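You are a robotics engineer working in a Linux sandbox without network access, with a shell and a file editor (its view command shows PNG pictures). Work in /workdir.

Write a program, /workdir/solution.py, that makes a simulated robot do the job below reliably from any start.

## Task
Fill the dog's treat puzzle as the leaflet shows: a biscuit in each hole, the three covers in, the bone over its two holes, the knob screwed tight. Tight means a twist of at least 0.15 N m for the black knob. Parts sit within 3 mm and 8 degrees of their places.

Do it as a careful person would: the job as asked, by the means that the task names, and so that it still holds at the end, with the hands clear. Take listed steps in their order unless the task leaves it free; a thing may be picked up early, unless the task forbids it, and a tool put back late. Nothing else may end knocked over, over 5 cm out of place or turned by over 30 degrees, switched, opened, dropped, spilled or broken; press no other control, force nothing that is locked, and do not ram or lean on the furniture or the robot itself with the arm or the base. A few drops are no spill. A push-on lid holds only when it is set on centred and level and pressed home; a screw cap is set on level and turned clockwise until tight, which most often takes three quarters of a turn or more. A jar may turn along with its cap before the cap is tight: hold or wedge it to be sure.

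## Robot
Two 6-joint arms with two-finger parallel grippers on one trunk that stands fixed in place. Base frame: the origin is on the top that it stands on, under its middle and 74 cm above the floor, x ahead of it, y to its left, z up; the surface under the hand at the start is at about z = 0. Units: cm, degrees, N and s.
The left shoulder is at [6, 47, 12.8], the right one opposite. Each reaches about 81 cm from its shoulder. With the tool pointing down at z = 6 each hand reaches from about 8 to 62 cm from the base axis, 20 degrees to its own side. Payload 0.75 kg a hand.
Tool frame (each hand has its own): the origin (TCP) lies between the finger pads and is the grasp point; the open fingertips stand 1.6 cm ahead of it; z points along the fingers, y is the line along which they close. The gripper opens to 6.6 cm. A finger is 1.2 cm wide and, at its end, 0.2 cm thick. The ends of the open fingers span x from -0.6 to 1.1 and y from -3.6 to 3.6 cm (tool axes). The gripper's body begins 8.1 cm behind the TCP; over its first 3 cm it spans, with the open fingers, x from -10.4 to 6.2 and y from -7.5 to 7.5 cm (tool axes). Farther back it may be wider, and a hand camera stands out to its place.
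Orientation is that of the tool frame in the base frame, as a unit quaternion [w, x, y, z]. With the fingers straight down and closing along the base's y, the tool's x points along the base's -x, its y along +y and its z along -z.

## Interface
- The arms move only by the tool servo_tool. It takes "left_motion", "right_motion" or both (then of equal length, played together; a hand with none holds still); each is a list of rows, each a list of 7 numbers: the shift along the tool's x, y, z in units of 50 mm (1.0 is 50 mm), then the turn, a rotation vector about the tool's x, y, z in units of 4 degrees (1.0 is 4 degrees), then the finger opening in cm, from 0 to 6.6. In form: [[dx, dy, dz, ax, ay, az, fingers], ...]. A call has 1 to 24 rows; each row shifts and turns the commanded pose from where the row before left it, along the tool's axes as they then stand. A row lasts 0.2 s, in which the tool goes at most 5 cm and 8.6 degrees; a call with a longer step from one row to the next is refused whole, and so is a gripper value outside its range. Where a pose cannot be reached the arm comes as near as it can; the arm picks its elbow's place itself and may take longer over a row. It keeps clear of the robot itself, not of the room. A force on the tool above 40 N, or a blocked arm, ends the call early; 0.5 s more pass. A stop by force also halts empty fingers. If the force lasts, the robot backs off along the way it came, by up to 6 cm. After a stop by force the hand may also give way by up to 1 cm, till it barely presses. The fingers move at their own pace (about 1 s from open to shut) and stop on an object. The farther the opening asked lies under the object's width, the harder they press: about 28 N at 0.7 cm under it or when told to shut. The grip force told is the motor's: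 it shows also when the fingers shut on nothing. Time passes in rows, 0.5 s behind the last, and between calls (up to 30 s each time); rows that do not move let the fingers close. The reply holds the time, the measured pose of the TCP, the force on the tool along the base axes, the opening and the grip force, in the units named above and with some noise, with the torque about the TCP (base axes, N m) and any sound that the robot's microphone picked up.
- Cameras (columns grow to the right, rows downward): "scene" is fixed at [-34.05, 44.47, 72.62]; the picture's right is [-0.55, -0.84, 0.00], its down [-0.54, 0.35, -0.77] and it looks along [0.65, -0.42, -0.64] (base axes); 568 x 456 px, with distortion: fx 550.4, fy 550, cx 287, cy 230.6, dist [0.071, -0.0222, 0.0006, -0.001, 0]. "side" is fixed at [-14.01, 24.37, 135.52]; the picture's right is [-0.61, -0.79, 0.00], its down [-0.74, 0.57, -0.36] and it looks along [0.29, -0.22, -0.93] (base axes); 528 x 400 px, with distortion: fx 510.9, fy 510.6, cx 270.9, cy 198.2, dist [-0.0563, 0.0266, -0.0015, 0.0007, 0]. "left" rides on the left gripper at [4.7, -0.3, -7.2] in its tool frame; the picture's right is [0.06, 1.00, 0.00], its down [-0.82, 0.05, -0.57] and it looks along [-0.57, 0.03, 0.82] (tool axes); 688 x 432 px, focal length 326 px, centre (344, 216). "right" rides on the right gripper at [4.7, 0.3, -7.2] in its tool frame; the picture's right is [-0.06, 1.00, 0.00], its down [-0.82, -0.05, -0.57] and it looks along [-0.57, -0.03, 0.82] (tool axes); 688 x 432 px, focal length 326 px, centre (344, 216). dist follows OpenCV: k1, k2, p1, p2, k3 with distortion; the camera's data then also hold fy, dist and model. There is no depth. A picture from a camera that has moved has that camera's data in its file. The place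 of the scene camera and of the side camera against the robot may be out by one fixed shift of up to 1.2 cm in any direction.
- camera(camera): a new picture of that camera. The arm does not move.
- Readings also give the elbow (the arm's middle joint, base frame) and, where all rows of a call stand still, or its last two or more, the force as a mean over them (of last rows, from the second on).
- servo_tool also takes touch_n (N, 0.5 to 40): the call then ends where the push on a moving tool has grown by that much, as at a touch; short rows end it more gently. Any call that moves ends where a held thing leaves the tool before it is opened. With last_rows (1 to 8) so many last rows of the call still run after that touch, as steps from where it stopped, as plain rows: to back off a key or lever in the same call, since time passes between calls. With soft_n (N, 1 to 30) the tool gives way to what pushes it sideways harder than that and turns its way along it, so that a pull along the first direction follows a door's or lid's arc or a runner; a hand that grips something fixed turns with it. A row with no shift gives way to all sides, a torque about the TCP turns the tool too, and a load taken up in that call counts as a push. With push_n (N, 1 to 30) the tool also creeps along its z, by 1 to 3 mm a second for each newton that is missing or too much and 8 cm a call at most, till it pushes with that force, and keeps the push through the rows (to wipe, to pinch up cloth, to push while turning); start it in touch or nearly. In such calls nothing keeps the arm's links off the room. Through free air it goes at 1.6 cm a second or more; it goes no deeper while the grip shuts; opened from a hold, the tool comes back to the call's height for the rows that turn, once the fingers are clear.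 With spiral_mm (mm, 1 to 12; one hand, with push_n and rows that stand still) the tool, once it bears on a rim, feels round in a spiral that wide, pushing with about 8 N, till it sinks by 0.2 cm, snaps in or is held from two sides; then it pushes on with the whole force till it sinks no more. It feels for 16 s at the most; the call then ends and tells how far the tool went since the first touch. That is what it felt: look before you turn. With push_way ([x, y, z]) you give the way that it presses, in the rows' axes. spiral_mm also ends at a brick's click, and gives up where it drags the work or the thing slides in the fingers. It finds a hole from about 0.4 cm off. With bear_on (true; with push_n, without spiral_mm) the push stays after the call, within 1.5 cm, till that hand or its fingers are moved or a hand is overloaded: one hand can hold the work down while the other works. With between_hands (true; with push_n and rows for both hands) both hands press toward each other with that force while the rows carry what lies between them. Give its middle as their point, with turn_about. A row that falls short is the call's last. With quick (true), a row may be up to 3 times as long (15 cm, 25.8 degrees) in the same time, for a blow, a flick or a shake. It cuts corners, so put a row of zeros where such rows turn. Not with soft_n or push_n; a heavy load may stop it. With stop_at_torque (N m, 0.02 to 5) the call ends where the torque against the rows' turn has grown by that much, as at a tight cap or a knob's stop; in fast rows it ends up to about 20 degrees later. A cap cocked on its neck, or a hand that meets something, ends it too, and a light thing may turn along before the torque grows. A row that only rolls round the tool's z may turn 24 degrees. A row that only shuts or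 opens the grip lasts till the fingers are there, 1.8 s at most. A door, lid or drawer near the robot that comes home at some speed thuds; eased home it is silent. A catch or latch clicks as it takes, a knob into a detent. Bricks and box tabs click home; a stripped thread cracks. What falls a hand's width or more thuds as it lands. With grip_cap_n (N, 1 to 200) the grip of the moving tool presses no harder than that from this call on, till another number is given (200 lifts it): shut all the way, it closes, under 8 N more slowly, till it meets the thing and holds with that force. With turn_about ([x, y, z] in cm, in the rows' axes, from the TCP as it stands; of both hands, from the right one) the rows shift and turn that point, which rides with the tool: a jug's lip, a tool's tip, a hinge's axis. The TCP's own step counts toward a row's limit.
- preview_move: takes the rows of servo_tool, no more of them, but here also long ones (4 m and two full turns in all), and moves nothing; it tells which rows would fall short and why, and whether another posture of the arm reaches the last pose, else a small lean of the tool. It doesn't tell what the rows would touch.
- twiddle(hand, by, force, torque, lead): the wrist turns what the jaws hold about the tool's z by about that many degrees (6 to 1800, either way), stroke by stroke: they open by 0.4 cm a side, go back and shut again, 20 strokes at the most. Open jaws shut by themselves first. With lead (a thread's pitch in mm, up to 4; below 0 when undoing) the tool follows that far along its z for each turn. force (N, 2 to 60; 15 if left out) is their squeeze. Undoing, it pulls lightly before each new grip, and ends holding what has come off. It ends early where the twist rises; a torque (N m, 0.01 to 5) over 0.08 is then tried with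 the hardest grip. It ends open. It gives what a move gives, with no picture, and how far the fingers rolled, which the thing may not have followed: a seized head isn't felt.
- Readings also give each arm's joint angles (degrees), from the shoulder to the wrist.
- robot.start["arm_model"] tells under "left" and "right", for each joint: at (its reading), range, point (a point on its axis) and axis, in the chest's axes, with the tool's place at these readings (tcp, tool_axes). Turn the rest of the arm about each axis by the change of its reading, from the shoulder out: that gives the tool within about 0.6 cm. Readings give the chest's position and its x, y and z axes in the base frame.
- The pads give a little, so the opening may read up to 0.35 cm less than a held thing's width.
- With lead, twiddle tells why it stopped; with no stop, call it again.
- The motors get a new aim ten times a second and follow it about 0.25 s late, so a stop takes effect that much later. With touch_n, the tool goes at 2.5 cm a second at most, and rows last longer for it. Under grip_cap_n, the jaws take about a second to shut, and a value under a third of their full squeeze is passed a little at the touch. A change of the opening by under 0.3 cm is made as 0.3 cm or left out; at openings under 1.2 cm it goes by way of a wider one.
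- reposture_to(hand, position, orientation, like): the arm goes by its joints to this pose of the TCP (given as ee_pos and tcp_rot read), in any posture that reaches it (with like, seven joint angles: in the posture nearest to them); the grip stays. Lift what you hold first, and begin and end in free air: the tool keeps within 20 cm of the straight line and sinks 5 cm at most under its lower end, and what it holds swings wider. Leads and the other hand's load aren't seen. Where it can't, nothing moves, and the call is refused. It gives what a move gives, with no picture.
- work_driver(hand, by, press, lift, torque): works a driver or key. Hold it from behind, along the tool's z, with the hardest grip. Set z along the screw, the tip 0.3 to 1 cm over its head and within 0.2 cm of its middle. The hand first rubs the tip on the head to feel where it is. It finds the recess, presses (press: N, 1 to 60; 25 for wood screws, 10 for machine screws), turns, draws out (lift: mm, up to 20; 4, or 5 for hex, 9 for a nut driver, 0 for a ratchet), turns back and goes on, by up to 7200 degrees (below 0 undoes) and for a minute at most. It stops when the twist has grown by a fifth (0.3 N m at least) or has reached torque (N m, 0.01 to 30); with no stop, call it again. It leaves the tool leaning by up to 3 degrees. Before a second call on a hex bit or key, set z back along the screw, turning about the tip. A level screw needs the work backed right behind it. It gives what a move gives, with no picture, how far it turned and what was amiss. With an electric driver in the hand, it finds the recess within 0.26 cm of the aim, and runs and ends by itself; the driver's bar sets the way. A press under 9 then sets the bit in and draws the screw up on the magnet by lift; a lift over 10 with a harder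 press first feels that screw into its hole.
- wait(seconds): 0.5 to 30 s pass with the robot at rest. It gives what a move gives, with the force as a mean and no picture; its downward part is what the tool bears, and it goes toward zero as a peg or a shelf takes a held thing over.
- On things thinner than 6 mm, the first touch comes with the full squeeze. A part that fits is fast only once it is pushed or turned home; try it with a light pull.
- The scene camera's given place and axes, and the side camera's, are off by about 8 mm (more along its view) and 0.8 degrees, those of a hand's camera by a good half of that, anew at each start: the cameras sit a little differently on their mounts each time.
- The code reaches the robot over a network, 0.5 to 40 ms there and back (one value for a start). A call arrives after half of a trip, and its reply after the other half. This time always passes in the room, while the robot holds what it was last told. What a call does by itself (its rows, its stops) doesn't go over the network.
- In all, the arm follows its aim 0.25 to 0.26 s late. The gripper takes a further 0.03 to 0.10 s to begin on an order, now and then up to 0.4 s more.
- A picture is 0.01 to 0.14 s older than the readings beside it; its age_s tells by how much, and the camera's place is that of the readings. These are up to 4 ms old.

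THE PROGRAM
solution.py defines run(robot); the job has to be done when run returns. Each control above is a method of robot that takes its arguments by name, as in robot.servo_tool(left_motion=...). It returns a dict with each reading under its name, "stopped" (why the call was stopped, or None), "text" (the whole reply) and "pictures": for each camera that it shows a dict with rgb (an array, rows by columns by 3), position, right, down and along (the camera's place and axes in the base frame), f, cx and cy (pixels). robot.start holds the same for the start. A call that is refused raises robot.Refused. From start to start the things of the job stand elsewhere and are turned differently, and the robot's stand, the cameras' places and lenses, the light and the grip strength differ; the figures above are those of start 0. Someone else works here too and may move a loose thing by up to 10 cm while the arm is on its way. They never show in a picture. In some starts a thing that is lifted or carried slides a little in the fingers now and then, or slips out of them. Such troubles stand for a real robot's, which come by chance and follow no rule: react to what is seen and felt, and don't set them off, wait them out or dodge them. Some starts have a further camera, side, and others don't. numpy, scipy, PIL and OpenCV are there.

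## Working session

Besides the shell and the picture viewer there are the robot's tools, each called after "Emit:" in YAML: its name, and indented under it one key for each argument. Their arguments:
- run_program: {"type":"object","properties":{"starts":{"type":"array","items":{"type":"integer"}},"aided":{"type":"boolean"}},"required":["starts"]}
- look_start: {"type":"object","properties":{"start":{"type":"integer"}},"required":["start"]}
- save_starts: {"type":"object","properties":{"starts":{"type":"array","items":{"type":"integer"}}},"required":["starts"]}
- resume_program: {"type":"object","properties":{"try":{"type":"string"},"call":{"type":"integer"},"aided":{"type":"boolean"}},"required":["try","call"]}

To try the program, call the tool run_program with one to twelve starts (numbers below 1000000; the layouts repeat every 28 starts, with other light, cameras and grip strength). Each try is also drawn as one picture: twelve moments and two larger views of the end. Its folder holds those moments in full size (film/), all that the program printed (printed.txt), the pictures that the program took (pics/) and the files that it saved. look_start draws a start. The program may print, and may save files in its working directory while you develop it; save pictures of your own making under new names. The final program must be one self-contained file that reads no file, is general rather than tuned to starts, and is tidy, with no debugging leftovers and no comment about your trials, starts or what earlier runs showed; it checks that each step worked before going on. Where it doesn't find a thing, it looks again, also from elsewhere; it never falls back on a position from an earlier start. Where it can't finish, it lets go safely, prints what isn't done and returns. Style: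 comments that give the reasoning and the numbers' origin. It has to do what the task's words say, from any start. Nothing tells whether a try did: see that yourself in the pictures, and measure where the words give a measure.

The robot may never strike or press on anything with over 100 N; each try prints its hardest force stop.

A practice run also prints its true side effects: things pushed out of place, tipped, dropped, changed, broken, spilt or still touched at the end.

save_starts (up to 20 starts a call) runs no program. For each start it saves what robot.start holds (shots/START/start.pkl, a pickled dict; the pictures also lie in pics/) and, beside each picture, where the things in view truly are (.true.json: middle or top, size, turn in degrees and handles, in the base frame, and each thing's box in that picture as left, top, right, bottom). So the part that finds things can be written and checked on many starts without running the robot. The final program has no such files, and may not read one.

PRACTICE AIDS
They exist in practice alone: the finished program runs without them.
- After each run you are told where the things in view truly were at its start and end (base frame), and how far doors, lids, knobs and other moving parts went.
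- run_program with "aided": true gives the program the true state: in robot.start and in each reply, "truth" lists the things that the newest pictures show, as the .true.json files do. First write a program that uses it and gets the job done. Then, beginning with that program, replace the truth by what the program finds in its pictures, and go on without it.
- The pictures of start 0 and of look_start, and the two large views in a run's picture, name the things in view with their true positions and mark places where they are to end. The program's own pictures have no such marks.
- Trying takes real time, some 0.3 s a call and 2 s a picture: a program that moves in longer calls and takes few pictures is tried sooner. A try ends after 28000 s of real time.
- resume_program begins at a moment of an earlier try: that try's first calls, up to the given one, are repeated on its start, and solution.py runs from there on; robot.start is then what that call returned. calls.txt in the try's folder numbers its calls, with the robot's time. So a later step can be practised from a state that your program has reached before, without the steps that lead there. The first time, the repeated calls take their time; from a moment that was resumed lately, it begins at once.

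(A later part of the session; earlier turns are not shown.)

```bash
cd /workdir; cat dev/src/80_job.py
```

```text
# ---------------------------------------------------------------------------
# The job.
# ---------------------------------------------------------------------------

# Views of the board for calibration: distance, turn and tilt of the hand.
CALIBRATION_VIEWS = ((24, 0, 0), (22, 50, 18), (22, -50, 18), (17, -20, -12), (15, 70, 0), (13, 0, 22), (12, -65, 0))
OUTLOOKS = ((-30, 22), (-65, 5), (0, 10), (-70, 25), (-45, -10))  # yaw and tilt of the left hand

TIGHT = 0.15  # N m
ATTEMPTS = 12  # at each step, handing over and retaking included


def sits(seat, miss, least_score):
    """One picture tells the height poorly. But a cover that is caught on its rim leans by
    9 degrees, or is turned by more than the 2.6 degrees that its recess allows."""
    lean, turn = (15, 7) if seat.kind is BISCUIT else (5, 7) if seat.kind is BONE else (5, 4)
    return (miss.score > least_score and norm(miss.pose[:2, 3]) < 0.5 and miss.pose[2, 3] < 1.0
            and lean_of(miss.pose) < lean and abs(yaw_of(miss.pose)) < turn)


class Job:
    def __init__(self, robot):
        self.arms = [Arm(robot, side) for side in SHOULDER]
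        self.scene = Scene(self.arms)
        self.holder = self.held = self.hold = None  # an arm, the part in its hand, and its pose in the tool frame
        self.lost = None  # a kind of part and the place at which it left the fingers
        self.calibrations = 0
        self.calibrated = self.tight = self.inspected = False

    # ----- getting about -----

    def go(self, arm, goal, rest=0):
        load = carry(self.hold, self.held.kind.shape.corners()[::3]) if arm is self.holder else None
        points = hand_points(max(arm.opening, arm.gap), load)
        legs = plan_way(arm, goal, points, self.scene.obstacles(arm, near_margin=0.8))
        for leg in legs:
            arm.follow(leg, rest if leg is legs[-1] else 0)

    def park(self, arm):
        """Out of the other arm's way, over the hand's own end of the table."""
        goal = hand_pose(SHOULDER[arm.side] * (1, 0.94, 0) + (32, 0, 18), 0)
        if apart(arm.tool, goal) > 4:
            self.go(arm, goal)

    def travel(self, arm, goal, rest=1):
        for other in self.arms:
            if other is not arm:
                self.park(other)
        self.go(arm, goal, rest)

    def look_from(self, arm, tool):
        """A picture from a pose, or None if the arm does not get there."""
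        if arm is not self.holder:
            arm.opening = OPEN
        try:
            self.travel(arm, tool, rest=2)
        except Setback:
            if self.holder is not None:
                raise
            return None
        return arm.look()

    def look_at(self, target, distance, turn=0.0, tilt=0.0, arm=None):
        arm = arm or next(arm for arm in self.arms if arm.side == nearest_side(target))
        tool = viewpoint(arm, target, distance, self.scene.obstacles(arm, with_other_arm=False), turn, tilt)
        return None if tool is None else self.look_from(arm, tool)

    # ----- getting to know the arms and the table -----

    def calibrate(self):
        scene, calibration, shots = self.scene, Calibration(self.arms), []
        self.calibrations += 1

        def use(shot):
            if shot is None:
                return
            shots.append(shot)
            calibration.add_fingers(shot)
            view = shot.view()
            scene.see_leaflet(view)
            fit = find_board(view, [3, 3, 2, 5, 5, 5])
            if fit is not None:
                calibration.add_board(shot, view, fit)
                scene.board = calibration.solve()

        for arm in self.arms:
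            arm.bend_elbow()
            self.park(arm)
        for arm in self.arms[::1 if self.calibrations % 2 else -1]:
            # First a look across the table from well back, for the leaflet and the board.
            sign = np.sign(SHOULDER[arm.side][1])
            for yaw, tilt in OUTLOOKS:
                use(self.look_from(arm, hand_pose((26, 20 * sign, 26), yaw * sign, tilt)))
                if calibration.boards and scene.leaflet is not None:
                    break
            if not calibration.boards:
                raise Setback("the board is not to be seen")
            for distance, turn, tilt in CALIBRATION_VIEWS:
                use(self.look_at(scene.board[:3, 3], distance, turn, tilt, arm))
            arm.fingers(2.5)
            calibration.add_fingers(arm.look())
        scene.board = calibration.solve()
        if not calibration.is_complete():
            raise Setback("an arm has not seen enough of the board and of its fingers")
        if not calibration.agrees() and self.calibrations < 3:
            raise Setback("the pictures of the board do not agree")
        self.calibrated, scene.doubt, scene.leaflet_votes = True, 0.0, 0
        views = [shot.view() for shot in shots]
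        for view in views:
            scene.see_leaflet(view)
        for shot, view in zip(shots, views):
            scene.survey(view, shot.arm)

    def see_board(self, arm):
        """Finds the board again after it was not where it was expected."""
        for distance, turn in ((22, 0), (30, 45), (30, -45)):
            shot = self.look_at(self.scene.board[:3, 3], distance, turn, arm=arm)
            if shot is not None and self.scene.track_board(self.without_load(shot)):
                return
        raise Setback("the board is not to be seen")

    def search(self, kind, near, rounds=3):
        """Looks over the table, from near outwards, until one more part of the kind shows.
        The first round looks for parts that stand as they should, unless one is known to have fallen."""
        scene = self.scene
        known = scene.count(kind)
        for number, turn in enumerate((0, 60, -60)[:rounds]):
            if number:
                scene.unseen[:] = True
            examined = []
            while scene.unseen.any():
                spots = scene.spots[scene.unseen]
                first = spots[np.argmin(norm(spots[:, :2] - near[:2], axis=1))]
                scene.unseen &= norm(scene.spots - first, axis=1) > 5
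                shot = self.look_at(spots[norm(spots - first, axis=1) < 16].mean(0), 26, turn)
                if shot is None:
                    continue
                view = shot.view()
                scene.track_board(view)
                scene.survey(view, shot.arm)
                for place in scene.suspects(view, shot.arm, kind) if number or kind in scene.fallen else ():
                    if scene.count(kind) == known and all(norm(place - old) > 2 for old in examined):
                        examined.append(place)
                        self.examine(kind, place, turn)
                if scene.count(kind) > known:
                    return True
        return False

    def examine(self, kind, place, turn):
        """A close look at what may be a fallen part, which may even have fallen into a seat."""
        scene, shot = self.scene, self.look_at(place, 12, turn)
        if shot is None:
            return
        view = shot.view()
        scene.track_board(view)
        for seat in scene.seats:
            near = norm((scene.board @ seat.local)[:2, 3] - place[:2]) < 3
            if seat.kind is kind and near and not seat.filled and sits(seat, scene.seat_miss(view, seat), 0.6):
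                seat.filled = True
                scene.fallen.discard(kind)
                return
        for patch in scene.suspects(view, shot.arm, kind):
            found = locate_fallen(view, kind, patch) if norm((patch - place)[:2]) < 2 + kind.radius else None
            if found is not None:
                scene.enter(kind, found)
                scene.fallen.discard(kind)
                return

    def lose(self, kind, place):
        self.lost = kind, place
        self.scene.fallen.add(kind)

    # ----- taking a part -----

    def sight(self, arm, thing, radius):
        """Measures a part's place afresh. Raises a setback if it has gone or been moved."""
        scene, view = self.scene, arm.look().view()
        found = locate(view, thing.kind, thing.pose, radius, any_yaw=radius > 1)
        if found is None:
            scene.loose.remove(thing)
            scene.distrust(thing.pose[:3, 3], 16)
            if lean_of(thing.pose) > 1 or scene.on_board(thing.pose[:3, 3]):
                self.lose(thing.kind, thing.pose[:3, 3])
        if found is None or radius > 1:
            scene.survey(view, arm)
        if found is None:
            raise Setback(f"the {thing.kind.name} is not where it was")
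        scene.enter(thing.kind, found)

    def take(self, arm, thing, grip):
        kind, scene = thing.kind, self.scene
        arm.opening = OPEN
        self.travel(arm, hover(arm, thing.pose @ grip, CARRY_HEIGHT + 1 - kind.tips, along_fingers=True))
        self.sight(arm, thing, 2.0)
        opening = kind.width + 2 * SIDE_ROOM
        if strain(arm, thing.pose @ grip, 1.5, hand_points(opening), scene.obstacles(arm, but=thing), 0) == np.inf:
            raise Setback(f"there is no room to grip the {kind.name} this way")
        arm.opening = opening
        above = carry(thing.pose, kind.shape.corners())[:, 2].max() - carry(thing.pose @ grip, PAD)[2]
        arm.straight(hover(arm, thing.pose @ grip, above + 1.9, along_fingers=True), rest=1)
        self.sight(arm, thing, 0.8)
        pads, up = carry(thing.pose @ grip, PAD), way_up(arm, thing.pose @ grip)
        arm.settle(pads + 0.5 * up, 0.15, 0.3, PAD, tries=2)
        if not arm.settle(pads, 0.08, 0.1, PAD) and norm(pads - carry(arm.tool, PAD)) > 0.25:
            raise Setback(f"the fingers did not get round the {kind.name}")
        arm.fingers(0, kind.squeeze)
        self.holder, self.held, self.hold = arm, thing, inv(arm.tool) @ thing.pose
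        scene.loose.remove(thing)
        self.check_grip()
        arm.shift_to(arm.tool[:3, 3] + 1.4 * up)
        arm.straight(hover(arm, arm.tool, max(CARRY_HEIGHT - 0.7 - kind.lowest(thing.pose), 3)))
        self.check_grip()

    def gripping(self):
        """The pads give by up to 0.35 cm."""
        return -0.55 < self.holder.gap - self.held.kind.width < 0.25

    def check_grip(self):
        if not self.gripping():
            raise Setback(f"the {self.held.kind.name} is not in the fingers")

    # ----- setting it down -----

    def without_load(self, shot):
        view = shot.view()
        return view if self.held is None else view.hiding(self.held.kind.shape.corners_at(shot.tool() @ self.hold), 6)

    def measure_hold(self, shot):
        """Finds how the part now sits in the fingers. It may slide and pivot between the pads,
        but they keep its axis in the plane midway between them."""
        kind, tool, view = self.held.kind, shot.tool(), shot.view()
        gripped = carry(self.hold, (kind.tips + 0.4) * UP)
        square = rot_from_vector(np.degrees(np.cross(self.hold[:3, 2], self.hold[:3, 2] * (1, 0, 1))))
        hold = moved(pivoted(self.hold, square, gripped), (0, -gripped[1], 0))
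        spread = [0.5, 0.04, 0.5, 0.7, 6, 6 if kind in RECESSES and kind.period else 1.5]

        def slid(angle, across, out):
            return tool @ moved(pivoted(hold, rot_y(angle), gripped), (across, 0, out))

        def merit(fit):
            """Of two fits that are about as good, the one that has pivoted less is the likelier."""
            return fit.count * fit.score * (1 - 0.01 * min(norm(step_between(tool @ hold, fit.pose)[3:]), 10))

        # The two edges of a bevel are easily taken for each other, so the fit is begun many times.
        starts = itertools.product((0, 8, -8), (0, 0.15, -0.15, 0.3, -0.3), (0, 0.3, -0.3))
        fits = [fit_shape(view, kind.shape, tool @ hold, spread, slid(*start), (4, 2, 2), tool[:3, :3])
                for start in starts]
        if max(fits, key=merit).score < 0.7:
            poses = [slid(angle, 0, out) for angle in range(-60, 61, 12) for out in (0, 0.5)]
            for start in match_poses(view, kind.shape, poses, 1.2)[:8]:
                aside = carry(inv(tool) @ start, (kind.tips + 0.4) * UP)[1]
                fits.append(fit_shape(view, kind.shape, moved(start, -aside * tool[:3, 1]), spread, axes=tool[:3, :3]))
        best = max(fits, key=merit)
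        if best.score < 0.5:
            return False
        self.hold = inv(tool) @ best.pose
        return True

    def look_with_load(self, arm):
        """Measures the held part and the board in one picture. False if the board was not found."""
        shot = arm.look()
        self.check_grip()
        if not self.measure_hold(shot):
            raise Setback(f"the {self.held.kind.name} cannot be made out in the fingers")
        return self.scene.track_board(self.without_load(shot))

    def over_seat(self, seat, turn, height):
        return self.scene.board @ upright(*seat.local[:2, 3], height, turn)

    def line_up(self, arm, seat, turn):
        """Brings the part to just over its seat, level and turned to fit."""
        wanted = functools.partial(self.over_seat, seat, turn)
        for _ in range(4):
            goal = wanted(0)
            above = hover(arm, goal @ inv(self.hold), CARRY_HEIGHT + 0.5 - BOARD_TOP)
            self.travel(arm, above, rest=2)
            if not self.look_with_load(arm):  # the board has been moved, or the part hides too much of it
                self.see_board(arm)
                self.travel(arm, above)
            if apart(goal, wanted(0)) < 1.0:
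                break
        else:
            raise Setback("the board keeps moving")
        height = max(seat.rim, 0) + 0.7
        arm.straight(wanted(height + 0.6) @ inv(self.hold))
        for _ in range(5):
            arm.settle(wanted(height)[:3, 3], 0.1, 0.2, self.hold[:3, 3], tries=3)
            self.look_with_load(arm)
            miss = step_between(wanted(height), arm.tool @ self.hold)
            if norm(miss[3:5]) > 1.5 or (abs(miss[5]) > 1.0 and seat.kind.period):
                arm.straight(wanted(height + 0.4) @ inv(self.hold))
            elif norm(miss[:2]) < 0.25:
                return
        raise Setback(f"the {seat.kind.name} could not be lined up")

    def lower(self, arm, point, place, circles=()):
        """Takes a point of the tool or its load straight down to a place. False if it stays caught on something.

        Friction in the joints reads as up to 5 N on the way down, and the arm gives 1.4 N for
        each mm, so short steps keep a touch under the 8 N at which a cover pivots in the fingers.
        A part that is caught is led round circles, and slides in when it is pushed the right way.
        From 0.45 cm down its seat guides it, and to steer against that would shove the board.
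        """
        circles, limit = list(circles), max(6.5, arm.force[2] + 2.5)
        guided = carry(arm.tool, point)[2] - 0.45
        for _ in range(30):
            at, caught = carry(arm.tool, point), arm.force[2] > limit
            short = (place - at) * (UP if at[2] < guided else 1)
< truncated lines 309-329 >
...ind is BISCUIT else 0.06, 0.12, self.hold[:3, 3], tries=8)
            if not self.lower(arm, self.hold[:3, 3], wanted(down)[:3, 3], circles=(0.2, 0.3, 0.45)):
                return False
        if seat.kind is BISCUIT:  # it has 0.3 cm of room all round, and lands about where it is let go
            arm.settle(wanted(down)[:3, 3], 0.1, 0.3, self.hold[:3, 3], tries=3)
        if seat.kind is KNOB:
            if arm.force[2] < 5:  # it has to bear on the thread, and heights are only known to 0.2 cm
                arm.shift_to(arm.tool[:3, 3] - 0.25 * UP)
            self.look_with_load(arm)  # caught on the stud it can pivot in the fingers, which feels like going on
            miss = inv(wanted(THREAD_START)) @ arm.tool @ self.hold
            return norm(miss[:2, 3]) < 0.4 and miss[2, 3] < 0.35 and lean_of(miss) < 6
        return True

    def release(self):
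        self.holder = self.held = self.hold = None

    def withdraw(self, arm):
        """Up off a part, and on to where it shows above the open fingers."""
        place = way_out(arm, 2.5)
        if place is not None:
            arm.shift_to(place)
        arm.opening = OPEN
        arm.straight(hover(arm, arm.tool, 5 if place is None else 2.5, along_fingers=True), rest=2)

    def put_in(self, arm, seat, turn):
        kind, scene = seat.kind, self.scene
        for _ in range(3):
            self.line_up(arm, seat, turn)
            if self.insert(arm, seat, turn):
                break
            arm.settle(self.over_seat(seat, turn, max(seat.rim, 0) + 1.0)[:3, 3], 0.5, 0.4, self.hold[:3, 3], tries=3)
        else:
            raise Setback(f"the {seat.name} does not go in")
        self.check_grip()
        placed = arm.tool @ self.hold
        self.release()
        self.lose(kind, placed[:3, 3])  # until it has been seen to sit
        if kind is KNOB:  # a quarter turn starts the thread
            self.stroke(arm, placed, arm.tool, 100, stop_at_torque=TIGHT)
        opening = kind.width + (0.5 if kind is BISCUIT else 1.0)
        arm.fingers(opening)
        if kind is BISCUIT and arm.gap < opening - 0.2:  # spread inside the hole, they would lift the board
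            arm.fingers(kind.width)
            arm.shift_to(arm.tool[:3, 3] + 0.4 * UP)
            arm.fingers(opening)
        self.withdraw(arm)
        view = arm.look().view()
        if not self.check_seat(self.flatten(arm, view, seat) if kind is BISCUIT else view, seat):
            raise Setback(f"the {seat.name} does not sit right")
        self.lost = None
        scene.fallen.discard(kind)

    def flatten(self, arm, view, seat):
        """A dropped biscuit can stay wedged aslant in its hole. The shut fingertips then press its high
        side down, stirring to free it. Returns the last view. The dots tell the lean to within 6 degrees."""
        for _ in range(3):
            self.scene.track_board(view)
            flat = self.scene.board @ seat.local
            top = biscuit_top(view, flat)
            if top is None or lean_of(top) < 9:
                break
            # 0.55 cm off the middle still leaves the fingers clear of the wall.
            place = carry(flat, BISCUIT.height * UP) - 0.55 * unit(top[:3, 2] * (1, 1, 0))
            arm.fingers(0, BISCUIT.squeeze)
            arm.settle(place + 2.0 * UP, 0.2, 0.3, FINGERTIP, tries=2)
            arm.settle(place + 1.1 * UP, 0.08, 0.15, FINGERTIP)
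            self.lower(arm, FINGERTIP, place, circles=(0.3, 0.45, 0.45))
            arm.shift_to(arm.tool[:3, 3] + 1.5 * UP)
            self.withdraw(arm)
            view = arm.look().view()
        return view

    def check_seat(self, view, seat):
        seat.filled = True  # the board is looked for with the part on it
        self.scene.track_board(view)
        seat.filled = sits(seat, self.scene.seat_miss(view, seat), 0.5 if seat.kind is BISCUIT else 0.35)
        return seat.filled

    def put_down(self, arm, goal):
        scene, kind = self.scene, self.held.kind
        self.travel(arm, hover(arm, goal @ inv(self.hold), CARRY_HEIGHT + 0.5), rest=2)
        shot = arm.look()
        self.check_grip()
        known = self.measure_hold(shot)
        view = self.without_load(shot)
        scene.track_board(view)
        scene.survey(view, arm)
        if scene.obstacles(arm, near_margin=0.3).room(carry(goal, kind.shape.corners())) < 0:
            raise Setback(f"the place for the {kind.name} is not free")
        arm.straight(moved(goal, (1.2 if known else 2.5) * UP) @ inv(self.hold))
        self.lower(arm, self.hold[:3, 3], goal[:3, 3] - 0.05 * UP)
        placed = arm.tool @ self.hold
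        self.release()
        self.lose(kind, placed[:3, 3])  # until it has been seen to stand
        arm.fingers(kind.width + 1.0)
        self.withdraw(arm)
        found = locate(arm.look().view(), kind, levelled(goal), 1.0) if known and lean_of(goal) < 20 else None
        if found is not None:
            scene.enter(kind, found)
            self.lost = None
            scene.fallen.discard(kind)

    def set_aside(self, arm):
        """Puts the held part on the table, to take it afresh."""
        scene, thing = self.scene, self.held
        thing.pose = arm.tool @ self.hold
        seat = next(seat for seat in scene.seats if seat.kind is thing.kind and not seat.filled)
        obstacles = scene.obstacles(arm, with_other_arm=False)
        way_to = functools.partial(plan_release, arm, thing.kind, self.hold, obstacles=obstacles)
        move = plan_stopover(scene, thing, seat, way_to, dead_end=20)
        if move.cost == np.inf:
            raise Setback(f"there is no place to put the {thing.kind.name} down")
        self.put_down(arm, move.goal)

    def fill(self, seat):
        """One move of a part towards the seat."""
        scene, kind = self.scene, seat.kind
        if not any(thing.kind is kind for thing in scene.loose):
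            if not self.search(kind, scene.board[:3, 3]):
                raise Stuck(f"no {kind.name} is to be seen")
            return
        thing, move, direct = plan_fetch(scene, seat)
        if move.cost == np.inf:  # what is known may be out of date, or the part lie close by something tall
            scene.margin = 0.4
            scene.loose.remove(thing)
            self.lose(kind, thing.pose[:3, 3])
            raise Setback(f"no arm can bring the {kind.name} to its place")
        place = source = thing.pose
        try:
            self.take(move.arm, thing, move.grip)
            if move.goal is None:
                self.set_aside(move.arm)
                return
            place = move.goal @ upright(0, 0, 0, move.turn)
            if direct:
                self.put_in(move.arm, seat, move.turn)
            else:
                self.put_down(move.arm, place)
        except Setback:
            if self.gripping() if thing is self.held else place is source:  # a slip is no fault of the grip
                move.arm.shunned.append(place @ move.grip)
            raise

    # ----- the knob -----

    def stroke(self, arm, knob, start, angle, step=7.5, **options):
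        """Turns the hand on clockwise, along the thread through the pose start. False at a torque stop."""
        about = upright(*knob[:3, 3])
        hand = inv(about) @ start
        turns = np.linspace(0, angle, int(np.ceil(angle / step)) + 1)[1:] - yaw_of(arm.tool @ inv(start))
        tools = [about @ upright(0, 0, -PITCH * turn / 360, -turn) @ hand for turn in turns]
        tools = list(itertools.takewhile(lambda tool: arm.joints_for(moved(tool, 0.5 * UP)) is not None, tools))
        return not tools or arm.follow(tools, learn=False, **options)

    def sight_knob(self, arm, knob, radius):
        found = locate(arm.look().view(), KNOB, knob, radius)
        if found is None:
            self.scene.seats[-1].filled = False
            self.lose(KNOB, knob[:3, 3])
            raise Setback("the knob is not where it was")
        return upright(*found[:3, 3])

    def wind_back(self, arm, knob, yaw, tilt):
        """Takes the open hand to the start of a stroke. Returns the knob as seen from there."""
        now = polar(arm.side, arm.tool)[3] + heading(arm.side, knob[:3, 3])
        arm.shift_to(arm.tool[:3, 3] + 0.3 * UP)
        arm.follow([moved(knob_grip(turned, tilt), knob[:3, 3] + 0.4 * UP)
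                    for turned in np.linspace(now, yaw, int(abs(yaw - now) / 7.5) + 2)], rest=1)
        return self.sight_knob(arm, knob, 0.4)

    def twist(self, arm, knob, steps, enough=np.inf):
        """Turns on in short steps until the wrist reads enough; returns the mean of the last readings."""
        start, torques = arm.tool, []
        while len(torques) < steps and (len(torques) < 3 or np.mean(torques[-3:]) < enough):
            self.stroke(arm, knob, start, 5, step=2.5)
            torques.append(arm.torque[2])
        return np.mean(torques[-3:])

    def tighten(self):
        """Screws the knob down stroke by stroke, and then twists it until the wrist shows it to be tight."""
        scene, opening = self.scene, KNOB.width + 2 * SIDE_ROOM
        knob = scene.board @ upright(*STUD, (THREAD_START + BONE.height) / 2)
        strokes = {arm: plan_stroke(arm, knob, scene.obstacles(arm, KNOB, with_other_arm=False)) for arm in self.arms}
        arm = max(self.arms, key=lambda arm: strokes[arm][0] - 4 * strokes[arm][2] - apart(arm.tool, knob))
        length, yaw, tilt = strokes[arm]
        if length < 30:
            raise Setback("there is no room to turn the knob")
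        arm.opening = opening
        self.travel(arm, hover(arm, moved(knob_grip(yaw, tilt), knob[:3, 3]), 4, along_fingers=True), rest=2)
        knob = self.sight_knob(arm, knob, 1.0)
        arm.straight(moved(knob_grip(yaw, tilt), knob[:3, 3] + 0.5 * UP), length=1.0)
        is_down, waist = False, (KNOB.tips + 0.4) * UP
        for _ in range(60):  # it takes 6 turns, and a stroke is 40 to 320 degrees
            knob = self.wind_back(arm, knob, yaw, tilt)
            idle = self.twist(arm, knob, 3) if is_down else 0.0  # the wrist's own friction, about 0.1 N m
            arm.settle(carry(knob, waist), 0.1, 0.15, carry(inv(knob_grip(yaw, tilt)), waist), tries=6)
            arm.fingers(0, KNOB.squeeze)
            if arm.gap < KNOB.width - 0.55:
                raise Setback("the knob is not in the fingers")
            if is_down:
                # A stop by torque lets the hand spring back, so the last twist is made without one.
                # Twice the twist that is asked for covers the readings' scatter; the pads slip at about 0.4 N m.
                self.tight = self.twist(arm, knob, 10, idle + 2 * TIGHT) > idle + 1.4 * TIGHT
                is_down = False
            elif self.stroke(arm, knob, arm.tool, length, stop_at_torque=TIGHT):
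                knob = moved(knob, -PITCH * length / 360 * UP)
            else:
                is_down = True
            arm.fingers(opening)
            if self.tight:
                break
        self.withdraw(arm)
        if not self.tight or knob[2, 3] > scene.board[2, 3] + BONE.height + 0.3:
            self.tight = False
            raise Setback("the knob does not come down tight on the bone")

    # ----- the steps -----

    def inspect(self):
        """A last look at the covers and the bone, from a second side where one seems amiss."""
        scene = self.scene
        doubtful = [seat for seat in scene.seats if seat.kind not in (BISCUIT, KNOB)]
        for turn in (0, 50, -50):
            shot = self.look_at(scene.board[:3, 3], 18, turn) if doubtful else None
            if shot is not None and scene.track_board(view := shot.view()):
                doubtful = [seat for seat in doubtful if not sits(seat, scene.seat_miss(view, seat), 0.35)]
        for seat in doubtful:
            seat.filled = False
            if seat.kind is BONE:
                raise Stuck("the bone has turned under the knob")
            self.lose(seat.kind, (scene.board @ seat.local)[:3, 3])
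        self.inspected = not doubtful

    def free_hands(self):
        """Sets a held part down, or notes where it was lost, and takes low hands up."""
        if self.holder is not None:
            arm, kind = self.holder, self.held.kind
            arm.play([], 6, learn=False)  # empty fingers need a second to shut
            if self.gripping():
                if kind.lowest(arm.tool @ self.hold) < CARRY_HEIGHT - 1.5 and (place := way_out(arm, 3)) is not None:
                    arm.shift_to(place)
                self.set_aside(arm)
            else:
                self.lose(kind, arm.tool[:3, 3])
                self.release()
        for arm in self.arms:
            if arm.opening == 0:
                arm.fingers(min(arm.gap + 1.0, OPEN))
            if arm.opening < OPEN and arm.tool[2, 3] < CARRY_HEIGHT + 3:
                try:
                    self.withdraw(arm)
                except Setback:
                    self.park(arm)

    def find_lost(self):
        """A fallen part is looked for at once, as it may lie in the way."""
        kind, place = self.lost
        self.scene.distrust(place, 25)
        self.search(kind, place, rounds=1)
        self.lost = None

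    def steps_left(self):
        """What is still to do, as (name, action), in order."""
        steps = [] if self.calibrated else [("finding the board", self.calibrate)]
        steps += [(seat.name, functools.partial(self.fill, seat)) for seat in self.scene.seats if not seat.filled]
        steps += [] if self.tight else [("screwing the knob tight", self.tighten)]
        return steps + ([] if self.inspected else [("the last check", self.inspect)])

    def work(self):
        attempts = collections.Counter()
        while steps := self.steps_left():
            name, action = steps[0]
            attempts[name] += 1
            if attempts[name] == 1:
                self.scene.margin = 1.0
                for arm in self.arms:
                    arm.shunned.clear()
            if attempts[name] > ATTEMPTS:
                raise Stuck(f"{ATTEMPTS} attempts did not do it")
            try:
                self.free_hands()
                if self.lost is not None:
                    self.find_lost()
                else:
                    action()
            except Setback as setback:
                print(f"{name}: {setback}")

    def finish(self):
        for action in [self.free_hands] * 3 + [functools.partial(self.park, arm) for arm in self.arms]:
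            try:
                action()
            except Setback as setback:
                print(f"clearing the hands: {setback}")


def run(robot):
    job = Job(robot)
    try:
        job.work()
        print("Done: all parts sit in their places and the knob is tight.")
    except Exception as reason:  # whatever the cause, the hands are cleared and the rest is told
        print(f"Giving up: {reason}. Not done: {', '.join(name for name, _ in job.steps_left())}.")
    finally:
        job.finish()
```

```bash
cd /workdir; cat dev/src/60_scene.py
```

```text
# ---------------------------------------------------------------------------
# What is known of the table: where things lie, and what the hands must keep clear of.
# ---------------------------------------------------------------------------


class Thing:
    def __init__(self, kind, placed):
        self.kind, self.pose = kind, placed


def solids_of(things):
    return [corners for thing in things for corners in thing.kind.shape.corners_at(thing.pose)]


class Seat:
    """A part's place in the board's frame. rim: the height at which it first meets the board."""

    def __init__(self, kind, centre, height, rim, name):
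        self.kind, self.local, self.rim, self.name = kind, upright(*centre, height), rim, name
        self.filled = False


def leaflet_steps():
    """The seats in the order of the leaflet."""
    seats = [Seat(BISCUIT, centre, -HOLE_DEPTH, -RECESS_DEPTH, f"biscuit under the {kind.name}")
             for kind, (centre, _) in RECESSES.items()]
    seats += [Seat(BISCUIT, centre, -HOLE_DEPTH, 0, f"{which} biscuit under the bone")
              for which, centre in zip(("first", "second"), PLAIN_HOLES)]
    seats += [Seat(kind, centre, -RECESS_DEPTH, 0, kind.name) for kind, (centre, _) in RECESSES.items()]
    return seats + [Seat(BONE, STUD, 0, STUD_HEIGHT, "bone"), Seat(KNOB, STUD, BONE.height, STUD_HEIGHT, "knob")]


def rod(start, end, radius):
    """An eight-sided bar between two points, as a shape and its pose."""
    start, end = np.array(start, float), np.array(end, float)
    along = unit(end - start)
    across = unit(np.cross(along, (0.02, 1, 0.03)))
    octagon = circle(radius / np.cos(np.pi / 8), count=16)[1::2]
    shape = Shape().solid(None, octagon, [(0, 0), (0, norm(end - start))], 0)
    return shape, pose(np.c_[across, np.cross(along, across), along], start)


# The robot's trunk, which leans back, the columns under its shoulders, and the plates under those.
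ROBOT_PARTS = [rod((0, 0, 0), (0, 0, 4.5), 6.0), rod((0, 0, 0), (0, 0, 9), 4.5), rod((0, 0, 8), (-18, 0, 48), 3.0)]
ROBOT_PARTS += [rod((x, y, 0), (x, y, 17), 6.0) for x, y, _ in SHOULDER.values()]
FOOT_PLATES = [rod((x, y, 0), (x, y, 1.5), 10.0) for x, y, _ in SHOULDER.values()]

# Walls stand close beyond the table top. It is sure to cover the first area, which ends with the
# arms' feet, and is taken to go on towards the second only as far as it has been seen to.
SURE_AREA = np.array([[-6.0, -55.0], [70.0, 55.0]])
WIDEST_AREA = np.array([[-14.0, -80.0], [80.0, 80.0]])


def ground_grid(area, cell):
    return np.stack(np.meshgrid(*(np.arange(*ends, cell) for ends in area.T), indexing="ij"), -1)


def best_sighting(view, kind, fits, least_score, least_share):
    """The pose that most edges agree with, if they are enough of those in view and of all that face the camera."""
    best = max(fits, key=lambda fit: fit.count * fit.score, default=None)
    if best is None or best.score < least_score:
        return None
    facing = len(kind.shape.seen_from(carry(inv(best.pose), view.camera[:3, 3]))["point"])
    return best.pose if best.count > least_share * facing else None


def locate(view, kind, near, radius, any_yaw=False, least_score=0.45):
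    """The pose of a part within radius of a known one; None if it is not there.
    A true fit scores 0.6 to 0.95, the less where the light hides the creases."""
    turns = np.arange(0, kind.period, 10) - kind.period / 2 if any_yaw and kind.period else [0]
    depth, lean = (0.3, 1.0) if lean_of(near) < 1 else (0.7, 8.0)
    fits = []
    for start in match_poses(view, kind.shape, [near @ upright(0, 0, 0, turn) for turn in turns], radius)[:3]:
        ray = start[:3, 3] - view.camera[:3, 3]
        start = moved(start, ray * (near[2, 3] - start[2, 3]) / ray[2])
        fits.append(fit_shape(view, kind.shape, start, [1, 1, depth, lean, lean, 10 if kind.period else 0.1]))
    fits = [fit for fit in fits if abs(fit.pose[2, 3] - near[2, 3]) < 0.4 + depth]
    return best_sighting(view, kind, fits, least_score, 0.3)


def locate_fallen(view, kind, place):
    """The pose of a part that lies any way up, with its middle about at the place; or None."""
    # Biscuit and bone are the same either way up; an overturned cover rests at 125 degrees.
    leans = (20, 45, 90) if kind in (BISCUIT, BONE) else (20, 45, 90, 125, 180)
    tips = [np.eye(3)] + [rot_z(way) @ rot_y(lean) @ rot_z(-way) for lean in leans for way in range(0, 360, 30)]
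    turned = [tip @ rot_z(turn) for tip in tips for turn in range(0, kind.period or 1, 15)]
    eye = view.camera[:3, 3]
    middles = [place + (eye - place) * rise / (eye - place)[2] for rise in (0, 1.5)]
    poses = [pose(rot, middle - rot[:, 2] * kind.height / 2) for rot in turned for middle in middles]
    spread = [2, 2, 2, 25, 25, 25 if kind.period else 0.1]
    fits = [fit_shape(view, kind.shape, start, spread, reaches=(10, 8, 6, 4, 2, 2))
            for start in match_poses(view, kind.shape, poses, 0.6 + 0.3 * kind.radius)[:30]]
    return best_sighting(view, kind, [fit for fit in fits if -0.6 < kind.lowest(fit.pose) < 7], 0.6, 0.45)


def biscuit_top(view, expected):
    """The pose of the top of a biscuit in its hole, from the six dots on it; None if they do not show."""
    grid = ground_grid(np.array([[-1.3, -1.3], [1.3, 1.3]]), 0.02)
    pixels = view.project(carry(expected, at_height(grid.reshape(-1, 2), BISCUIT.height))).reshape(grid.shape)
    dark = cv2.GaussianBlur(pick_pixels(view.maps["dark"], pixels), (0, 0), 2)
    # A dot is darker than all of a ring of 0.16 cm round it.
    contrast = dark - cv2.dilate(dark, cv2.circle(np.zeros((17, 17), np.uint8), (8, 8), 8, 1))
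    peaks = (dark == cv2.dilate(dark, np.ones((11, 11)))) & (contrast > 0.03)
    lens = np.array([[view.focal, 0, view.centre[0]], [0, view.focal, view.centre[1]], [0, 0, 1]])
    for dots in map(np.array, itertools.combinations(pixels[peaks][np.argsort(-contrast[peaks])[:9]], 6)):
        dots = dots[np.argsort(np.arctan2(*(dots - dots.mean(0)).T))]
        _, turns, shifts, misses = cv2.solvePnPGeneric(BISCUIT_DOTS, dots, lens, None, flags=cv2.SOLVEPNP_IPPE)
        if min(misses, default=1) < 0.4:  # a flat pattern fits in two poses
            tops = [pose(cv2.Rodrigues(turn)[0], shift.ravel()) for turn, shift in zip(turns, shifts)]
            return min((view.camera @ top for top in tops), key=lean_of)
    return None


class Scene:
    def __init__(self, arms):
        self.arms = arms
        self.board = self.leaflet = None
        self.leaflet_votes = 0
        self.doubt = 4.0  # how far the hands may be off, as long as they are not calibrated
        self.margin = 1.0  # kept from tall things, whose places are known to about that
        self.seats = leaflet_steps()
        self.loose = []
        self.fallen = set()  # kinds of which a part has left the fingers and not been found again
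        self.area = SURE_AREA.copy()
        spots = ground_grid(SURE_AREA + ((-2, -10), (0, 10)), 2.0).reshape(-1, 2)
        reach = np.min([norm(spots - shoulder[:2], axis=1) for shoulder in SHOULDER.values()], 0)
        self.spots = at_height(spots[(reach > 11) & (reach < 68) & (norm(spots, axis=1) > 6)], 0.8)
        self.unseen = np.ones(len(self.spots), bool)

    def seated(self):
        return [Thing(seat.kind, self.board @ seat.local) for seat in self.seats if seat.filled]

    def count(self, kind):
        return sum(thing.kind is kind for thing in self.loose + self.seated())

    def on_board(self, points):
        return (abs(carry(inv(self.board), points)[..., :2]) < BOARD_HALF).all(-1)

    def distrust(self, place, radius):
        """Marks the table round a place as having to be looked at again."""
        self.unseen |= norm(self.spots[:, :2] - place[:2], axis=1) < radius

    def tall_things(self, arm, with_other_arm=True):
        """All that stands higher than the parts, as (shape, pose), without this arm."""
        things = list(ROBOT_PARTS)
        if self.leaflet is not None:
            things.append((LEAFLET, self.leaflet @ LEAFLET_UPRIGHT))
        for other in self.arms:
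            if with_other_arm and other is not arm:
                elbow, wrist, tool = arm_chain(other.side, other.q + other.offsets)
                things += [rod(SHOULDER[other.side], elbow, 5.0), rod(elbow, wrist, 5.0),
                           rod(*carry(tool, [(0, 0, 2), (0, 0, -24)]), 6.0),
                           rod(*carry(tool, [(-2, 0, -7), (-2, 0, -14)]), 9.0)]
        return things

    def obstacles(self, arm, but=None, near_margin=0.1, with_other_arm=True):
        bodies = [(shape, placed, self.margin + self.doubt) for shape, placed in self.tall_things(arm, with_other_arm)]
        bodies += [(shape, placed, near_margin) for shape, placed in FOOT_PLATES]
        if self.board is not None:
            bodies.append((BOARD, self.board, near_margin + self.doubt))
            bodies += [(thing.kind.shape, thing.pose, near_margin)
                       for thing in self.loose + self.seated() if but not in (thing, thing.kind)]
        return Obstacles(bodies, self.area)

    def clear_view(self, view, arm):
        """The view without what might be mistaken for a part: the leaflet's drawings, the robot."""
        things = self.tall_things(arm) + FOOT_PLATES
        return view.hiding([corners for shape, placed in things for corners in shape.corners_at(placed)])

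    def board_shapes(self):
        """How the board may look with its parts on. They hide marks, but their own edges tell its place
        to 0.1 cm. The knob's do not, as it comes down the thread; the bone may swing round the stud."""
        shape, on = BOARD, {seat.kind: seat.local for seat in self.seats if seat.filled}
        for kind in (kind for kind in (*RECESSES, KNOB) if kind in on):
            shape = shape.joined(kind.shape.above(np.inf if kind is KNOB else 0.7), on[kind])
        if BONE not in on:
            return [shape]
        return [shape.joined(BONE.shape, upright(*STUD, 0, turn)) for turn in np.arange(-9, 9.1, 1.5)]

    def track_board(self, view):
        """Refits the board, which may have been slid. False if the view does not pin it down."""
        expected, spread = upright(*self.board[:2, 3], BOARD_TOP, yaw_of(self.board)), [0.5, 0.5, 0.12, 0.3, 0.3, 1.5]

        def merit(fit):
            """Of two fits that are about as good, the nearer one is the likelier."""
            return fit.count * fit.score * (1 - min(norm((fit.pose - expected)[:2, 3]), 0.4))

        fit, shape = max(((fit_shape(view, shape, expected, spread, reaches=(10, 6, 4, 2, 2)), shape)
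                          for shape in self.board_shapes()), key=lambda pair: pair[0].count)
        # With few marks in view the fit can catch on a neighbouring edge, so it is begun again from all round.
        starts = [expected] + [moved(fit.pose, shift) for shift in at_height(circle(0.17, count=6), 0)]
        fit = max(fit, *(fit_shape(view, shape, expected, spread, start, (4, 3, 2, 2)) for start in starts), key=merit)
        if fit.score < 0.7:
            fit = find_board(view, [2, 2, 0.15, 0.3, 0.3, 5])
            if fit is None:
                return False
        if fit.count > 25:
            self.board = fit.pose
        variance = inv(fit.information[np.ix_([0, 1, 5], [0, 1, 5])] + 1e-6 * np.eye(3))
        return bool((np.sqrt(np.diag(variance)) < (0.06, 0.06, 0.5)).all())

    def survey(self, view, arm):
        """Enters the parts that a view shows on the table, and ticks off the area seen."""
        whole = self.clear_view(view, arm)
        view = whole.hiding(BOARD.corners_at(self.board))
        on_board = self.on_board(self.spots)
        pixels = view.project(self.spots + BOARD_TOP * np.outer(on_board, UP))[:, None] + circle(12, count=6)
        shown = np.where(on_board, *(pick_pixels(each.free, pixels).min(1) > 0.99 for each in (whole, view)))
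        self.unseen &= ~(shown & (norm(self.spots - view.camera[:3, 3], axis=1) < 55))
        self._widen_area(view)
        view = view.hiding(solids_of(thing for thing in self.loose if lean_of(thing.pose) > 1))
        for kind in KINDS:
            for place in self._blobs(view, kind) if kind not in self.fallen else ():
                found = locate(view, kind, upright(*place[:2]), 0.5 + 0.4 * kind.radius, any_yaw=True, least_score=0.58)
                if found is not None:
                    self.enter(kind, levelled(found))
                    if kind is not BISCUIT:  # a cover's handle might pass for a biscuit, the bone's hole for the knob
                        view = view.hiding(kind.shape.corners_at(found), 0)

    def suspects(self, view, arm, kind):
        """Places, on the table or on the board, with a part's colour that no known part accounts for."""
        known = [thing for thing in self.loose + self.seated() if thing.kind is kind or thing.kind in RECESSES]
        return self._blobs(self.clear_view(view, arm).hiding(solids_of(known), 4), kind)

    def _widen_area(self, view):
        grid = ground_grid(WIDEST_AREA, 1.0)
        ground = np.dstack([grid, np.zeros(grid.shape[:2])])
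        green = pick_pixels(view.maps["table"] * view.free, view.project(ground)) > 0.95
        green &= norm(ground - view.camera[:3, 3], axis=2) < 2.5 * view.camera[2, 3]  # not at a grazing angle
        green = cv2.morphologyEx(green.astype(np.uint8), cv2.MORPH_OPEN, np.ones((7, 7))) > 0
        known = np.vstack([self.area, grid[green]])
        self.area = np.array([known.min(0), known.max(0)])

    def _blobs(self, view, kind):
        """Places of the patches of the part's colour that are about its size, the best fitting first."""
        mask = ((view.maps[kind.colour] > 0.5) & (view.free > 0)).astype(np.uint8)
        _, _, stats, middles = cv2.connectedComponentsWithStats(cv2.morphologyEx(mask, cv2.MORPH_OPEN, np.ones((3, 3))))
        high, low = view.on_plane(middles[1:], BOARD_TOP + 0.8), view.on_plane(middles[1:], 0.8)
        places = np.where(self.on_board(high)[:, None], high, low)
        local = carry(inv(view.camera), places)
        sizes = stats[1:, cv2.CC_STAT_AREA] * (local[:, 2] / view.focal) ** 2 / kind.footprint
        inside = ((places[:, :2] > self.area[0]) & (places[:, :2] < self.area[1])).all(1)
        fitting = inside & (norm(local, axis=1) < 60) & (sizes > 0.15) & (sizes < 4)
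        return places[fitting][np.argsort(abs(np.log(sizes[fitting])))]

    def enter(self, kind, placed):
        """Notes a part. There is one of each kind, but for the biscuits."""
        if kind in (BISCUIT, BONE) and placed[2, 2] < 0:
            placed = placed @ pose(rot_x(180), kind.height * UP)
        if lean_of(placed) < 3.5:  # less than this is the picture's error, as is a part deep in the table
            placed = levelled(moved(placed, max(0, -0.25 - placed[2, 3]) * UP))
        for seat in self.seats:
            there = norm(step_between(self.board @ seat.local, placed)[:3]) < 0.8
            if seat.kind is kind is BISCUIT and there and lean_of(placed) < 20:
                seat.filled = True
                return
        for thing in self.loose:
            if thing.kind is kind and (kind is not BISCUIT or apart(thing.pose, placed) < 2.0):
                # Of the turns that look alike, the one that keeps a planned grip valid.
                turn = yaw_of(inv(placed) @ thing.pose)
                thing.pose = placed @ upright(0, 0, 0, turn - wrap(turn, kind.period) if kind.period else turn)
                return
        self.loose.append(Thing(kind, placed))

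    def seat_miss(self, view, seat):
        """The fit of the seat's part, relative to where it should be."""
        kind = seat.kind
        shape = kind.shape.above(1.2 if kind is BISCUIT else 0.7) if seat.local[2, 3] < 0 else kind.shape
        expected = self.board @ (upright(*STUD, THREAD_START) if kind is KNOB else seat.local)
        if kind is BISCUIT:
            top = biscuit_top(view, expected)
            if top is not None:
                miss = inv(expected) @ top
                return Fit(miss @ upright(0, 0, -kind.height, -yaw_of(miss)), score=1.0)
            # Without the dots its colour must show, as the rim of an empty hole could pass for its outline.
            face = np.vstack([circle(radius, count=12) for radius in (0.2, 0.4, 0.6, 0.8)])
            pixels = view.project(carry(expected, at_height(face, kind.height)))
            if np.median(pick_pixels(view.maps[kind.colour], pixels[None])) < 0.45:
                return Fit(np.eye(4))
        depth = 0.15 if kind in RECESSES else 0.5  # a recess's edge could pass for that of a nearer cover
        fit = fit_shape(view, shape, expected, [0.3, 0.3, depth, 6, 6, 5 if kind.period else 0.1])
        return Fit(inv(expected) @ fit.pose, fit.score, fit.count)

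    def see_leaflet(self, view):
        """Adds a view's votes for where the leaflet stands. Each square cm of table that the sheet
        would hide counts for that pose if it looks pale, and twice against it if it looks green."""
        yaws, xs, ys = np.arange(-39, 40, 3), np.arange(30, 70), np.arange(-70, 70)  # in the leaflet's axes
        ground = at_height(ground_grid(SURE_AREA, 1.0).reshape(-1, 2), 0)
        weights = pick_pixels((view.maps["white"] - 2 * view.maps["table"]) * view.free, view.project(ground)[None])[0]
        telling = (abs(weights) > 0.2) & (ground[:, 0] > xs[0] - 6)
        votes = np.zeros((len(yaws), len(xs), len(ys)))
        for number, yaw in enumerate(yaws):
            feet, rays = ground[telling] @ rot_z(yaw), (view.camera[:3, 3] - ground[telling]) @ rot_z(yaw)
            share = (xs[:, None] - feet[:, 0]) / (rays[:, 0] - rays[:, 2] * SHEET_BACK / SHEET_TOP)
            columns = np.round(feet[:, 1] + share * rays[:, 1] - ys[0])
            row, ray = np.nonzero((share > 0) & (share < 1) & (share * rays[:, 2] < SHEET_TOP)
                                  & (columns >= 0) & (columns < len(ys)))
            np.add.at(votes[number], (row, columns[row, ray].astype(int)), weights[telling][ray])
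        self.leaflet_votes = self.leaflet_votes + convolve1d(votes, np.ones(SHEET_WIDTH + 1), mode="constant")
        if self.leaflet_votes.max() > 200:  # a plain view of it gives 300 to 700
            number, row, column = np.unravel_index(np.argmax(self.leaflet_votes), votes.shape)
            self.leaflet = upright(0, 0, 0, yaws[number]) @ upright(xs[row], ys[column])


class Obstacles:
    """Convex solids, each grown by its margin, the table, and the walls round the area."""

    def __init__(self, bodies, area):
        self.area, self.planes, boxes = area, [], []
        for shape, placed, margin in bodies:
            self.planes += shape.planes_at(placed, margin)
            boxes += [(solid.min(0) - margin - 2, solid.max(0) + margin + 2) for solid in shape.corners_at(placed)]
        self.low, self.high = np.array(boxes).transpose(1, 0, 2)

    def room(self, points):
        """The least distance of the points from any solid, counted up to 2 cm."""
        near = ((points[:, None] > self.low) & (points[:, None] < self.high)).all(2)
        # The walls stand ahead and to the right, 2 to 3 cm beyond the table's edges.
        least = min(2.0, self.area[1, 0] + 1 - points[:, 0].max(), points[:, 1].min() - self.area[0, 1] + 1)
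        for number in np.flatnonzero(near.any(0)):
            normals, limits = self.planes[number]
            least = min(least, (points[near[:, number]] @ normals.T - limits).max(1).min())
        return least
```

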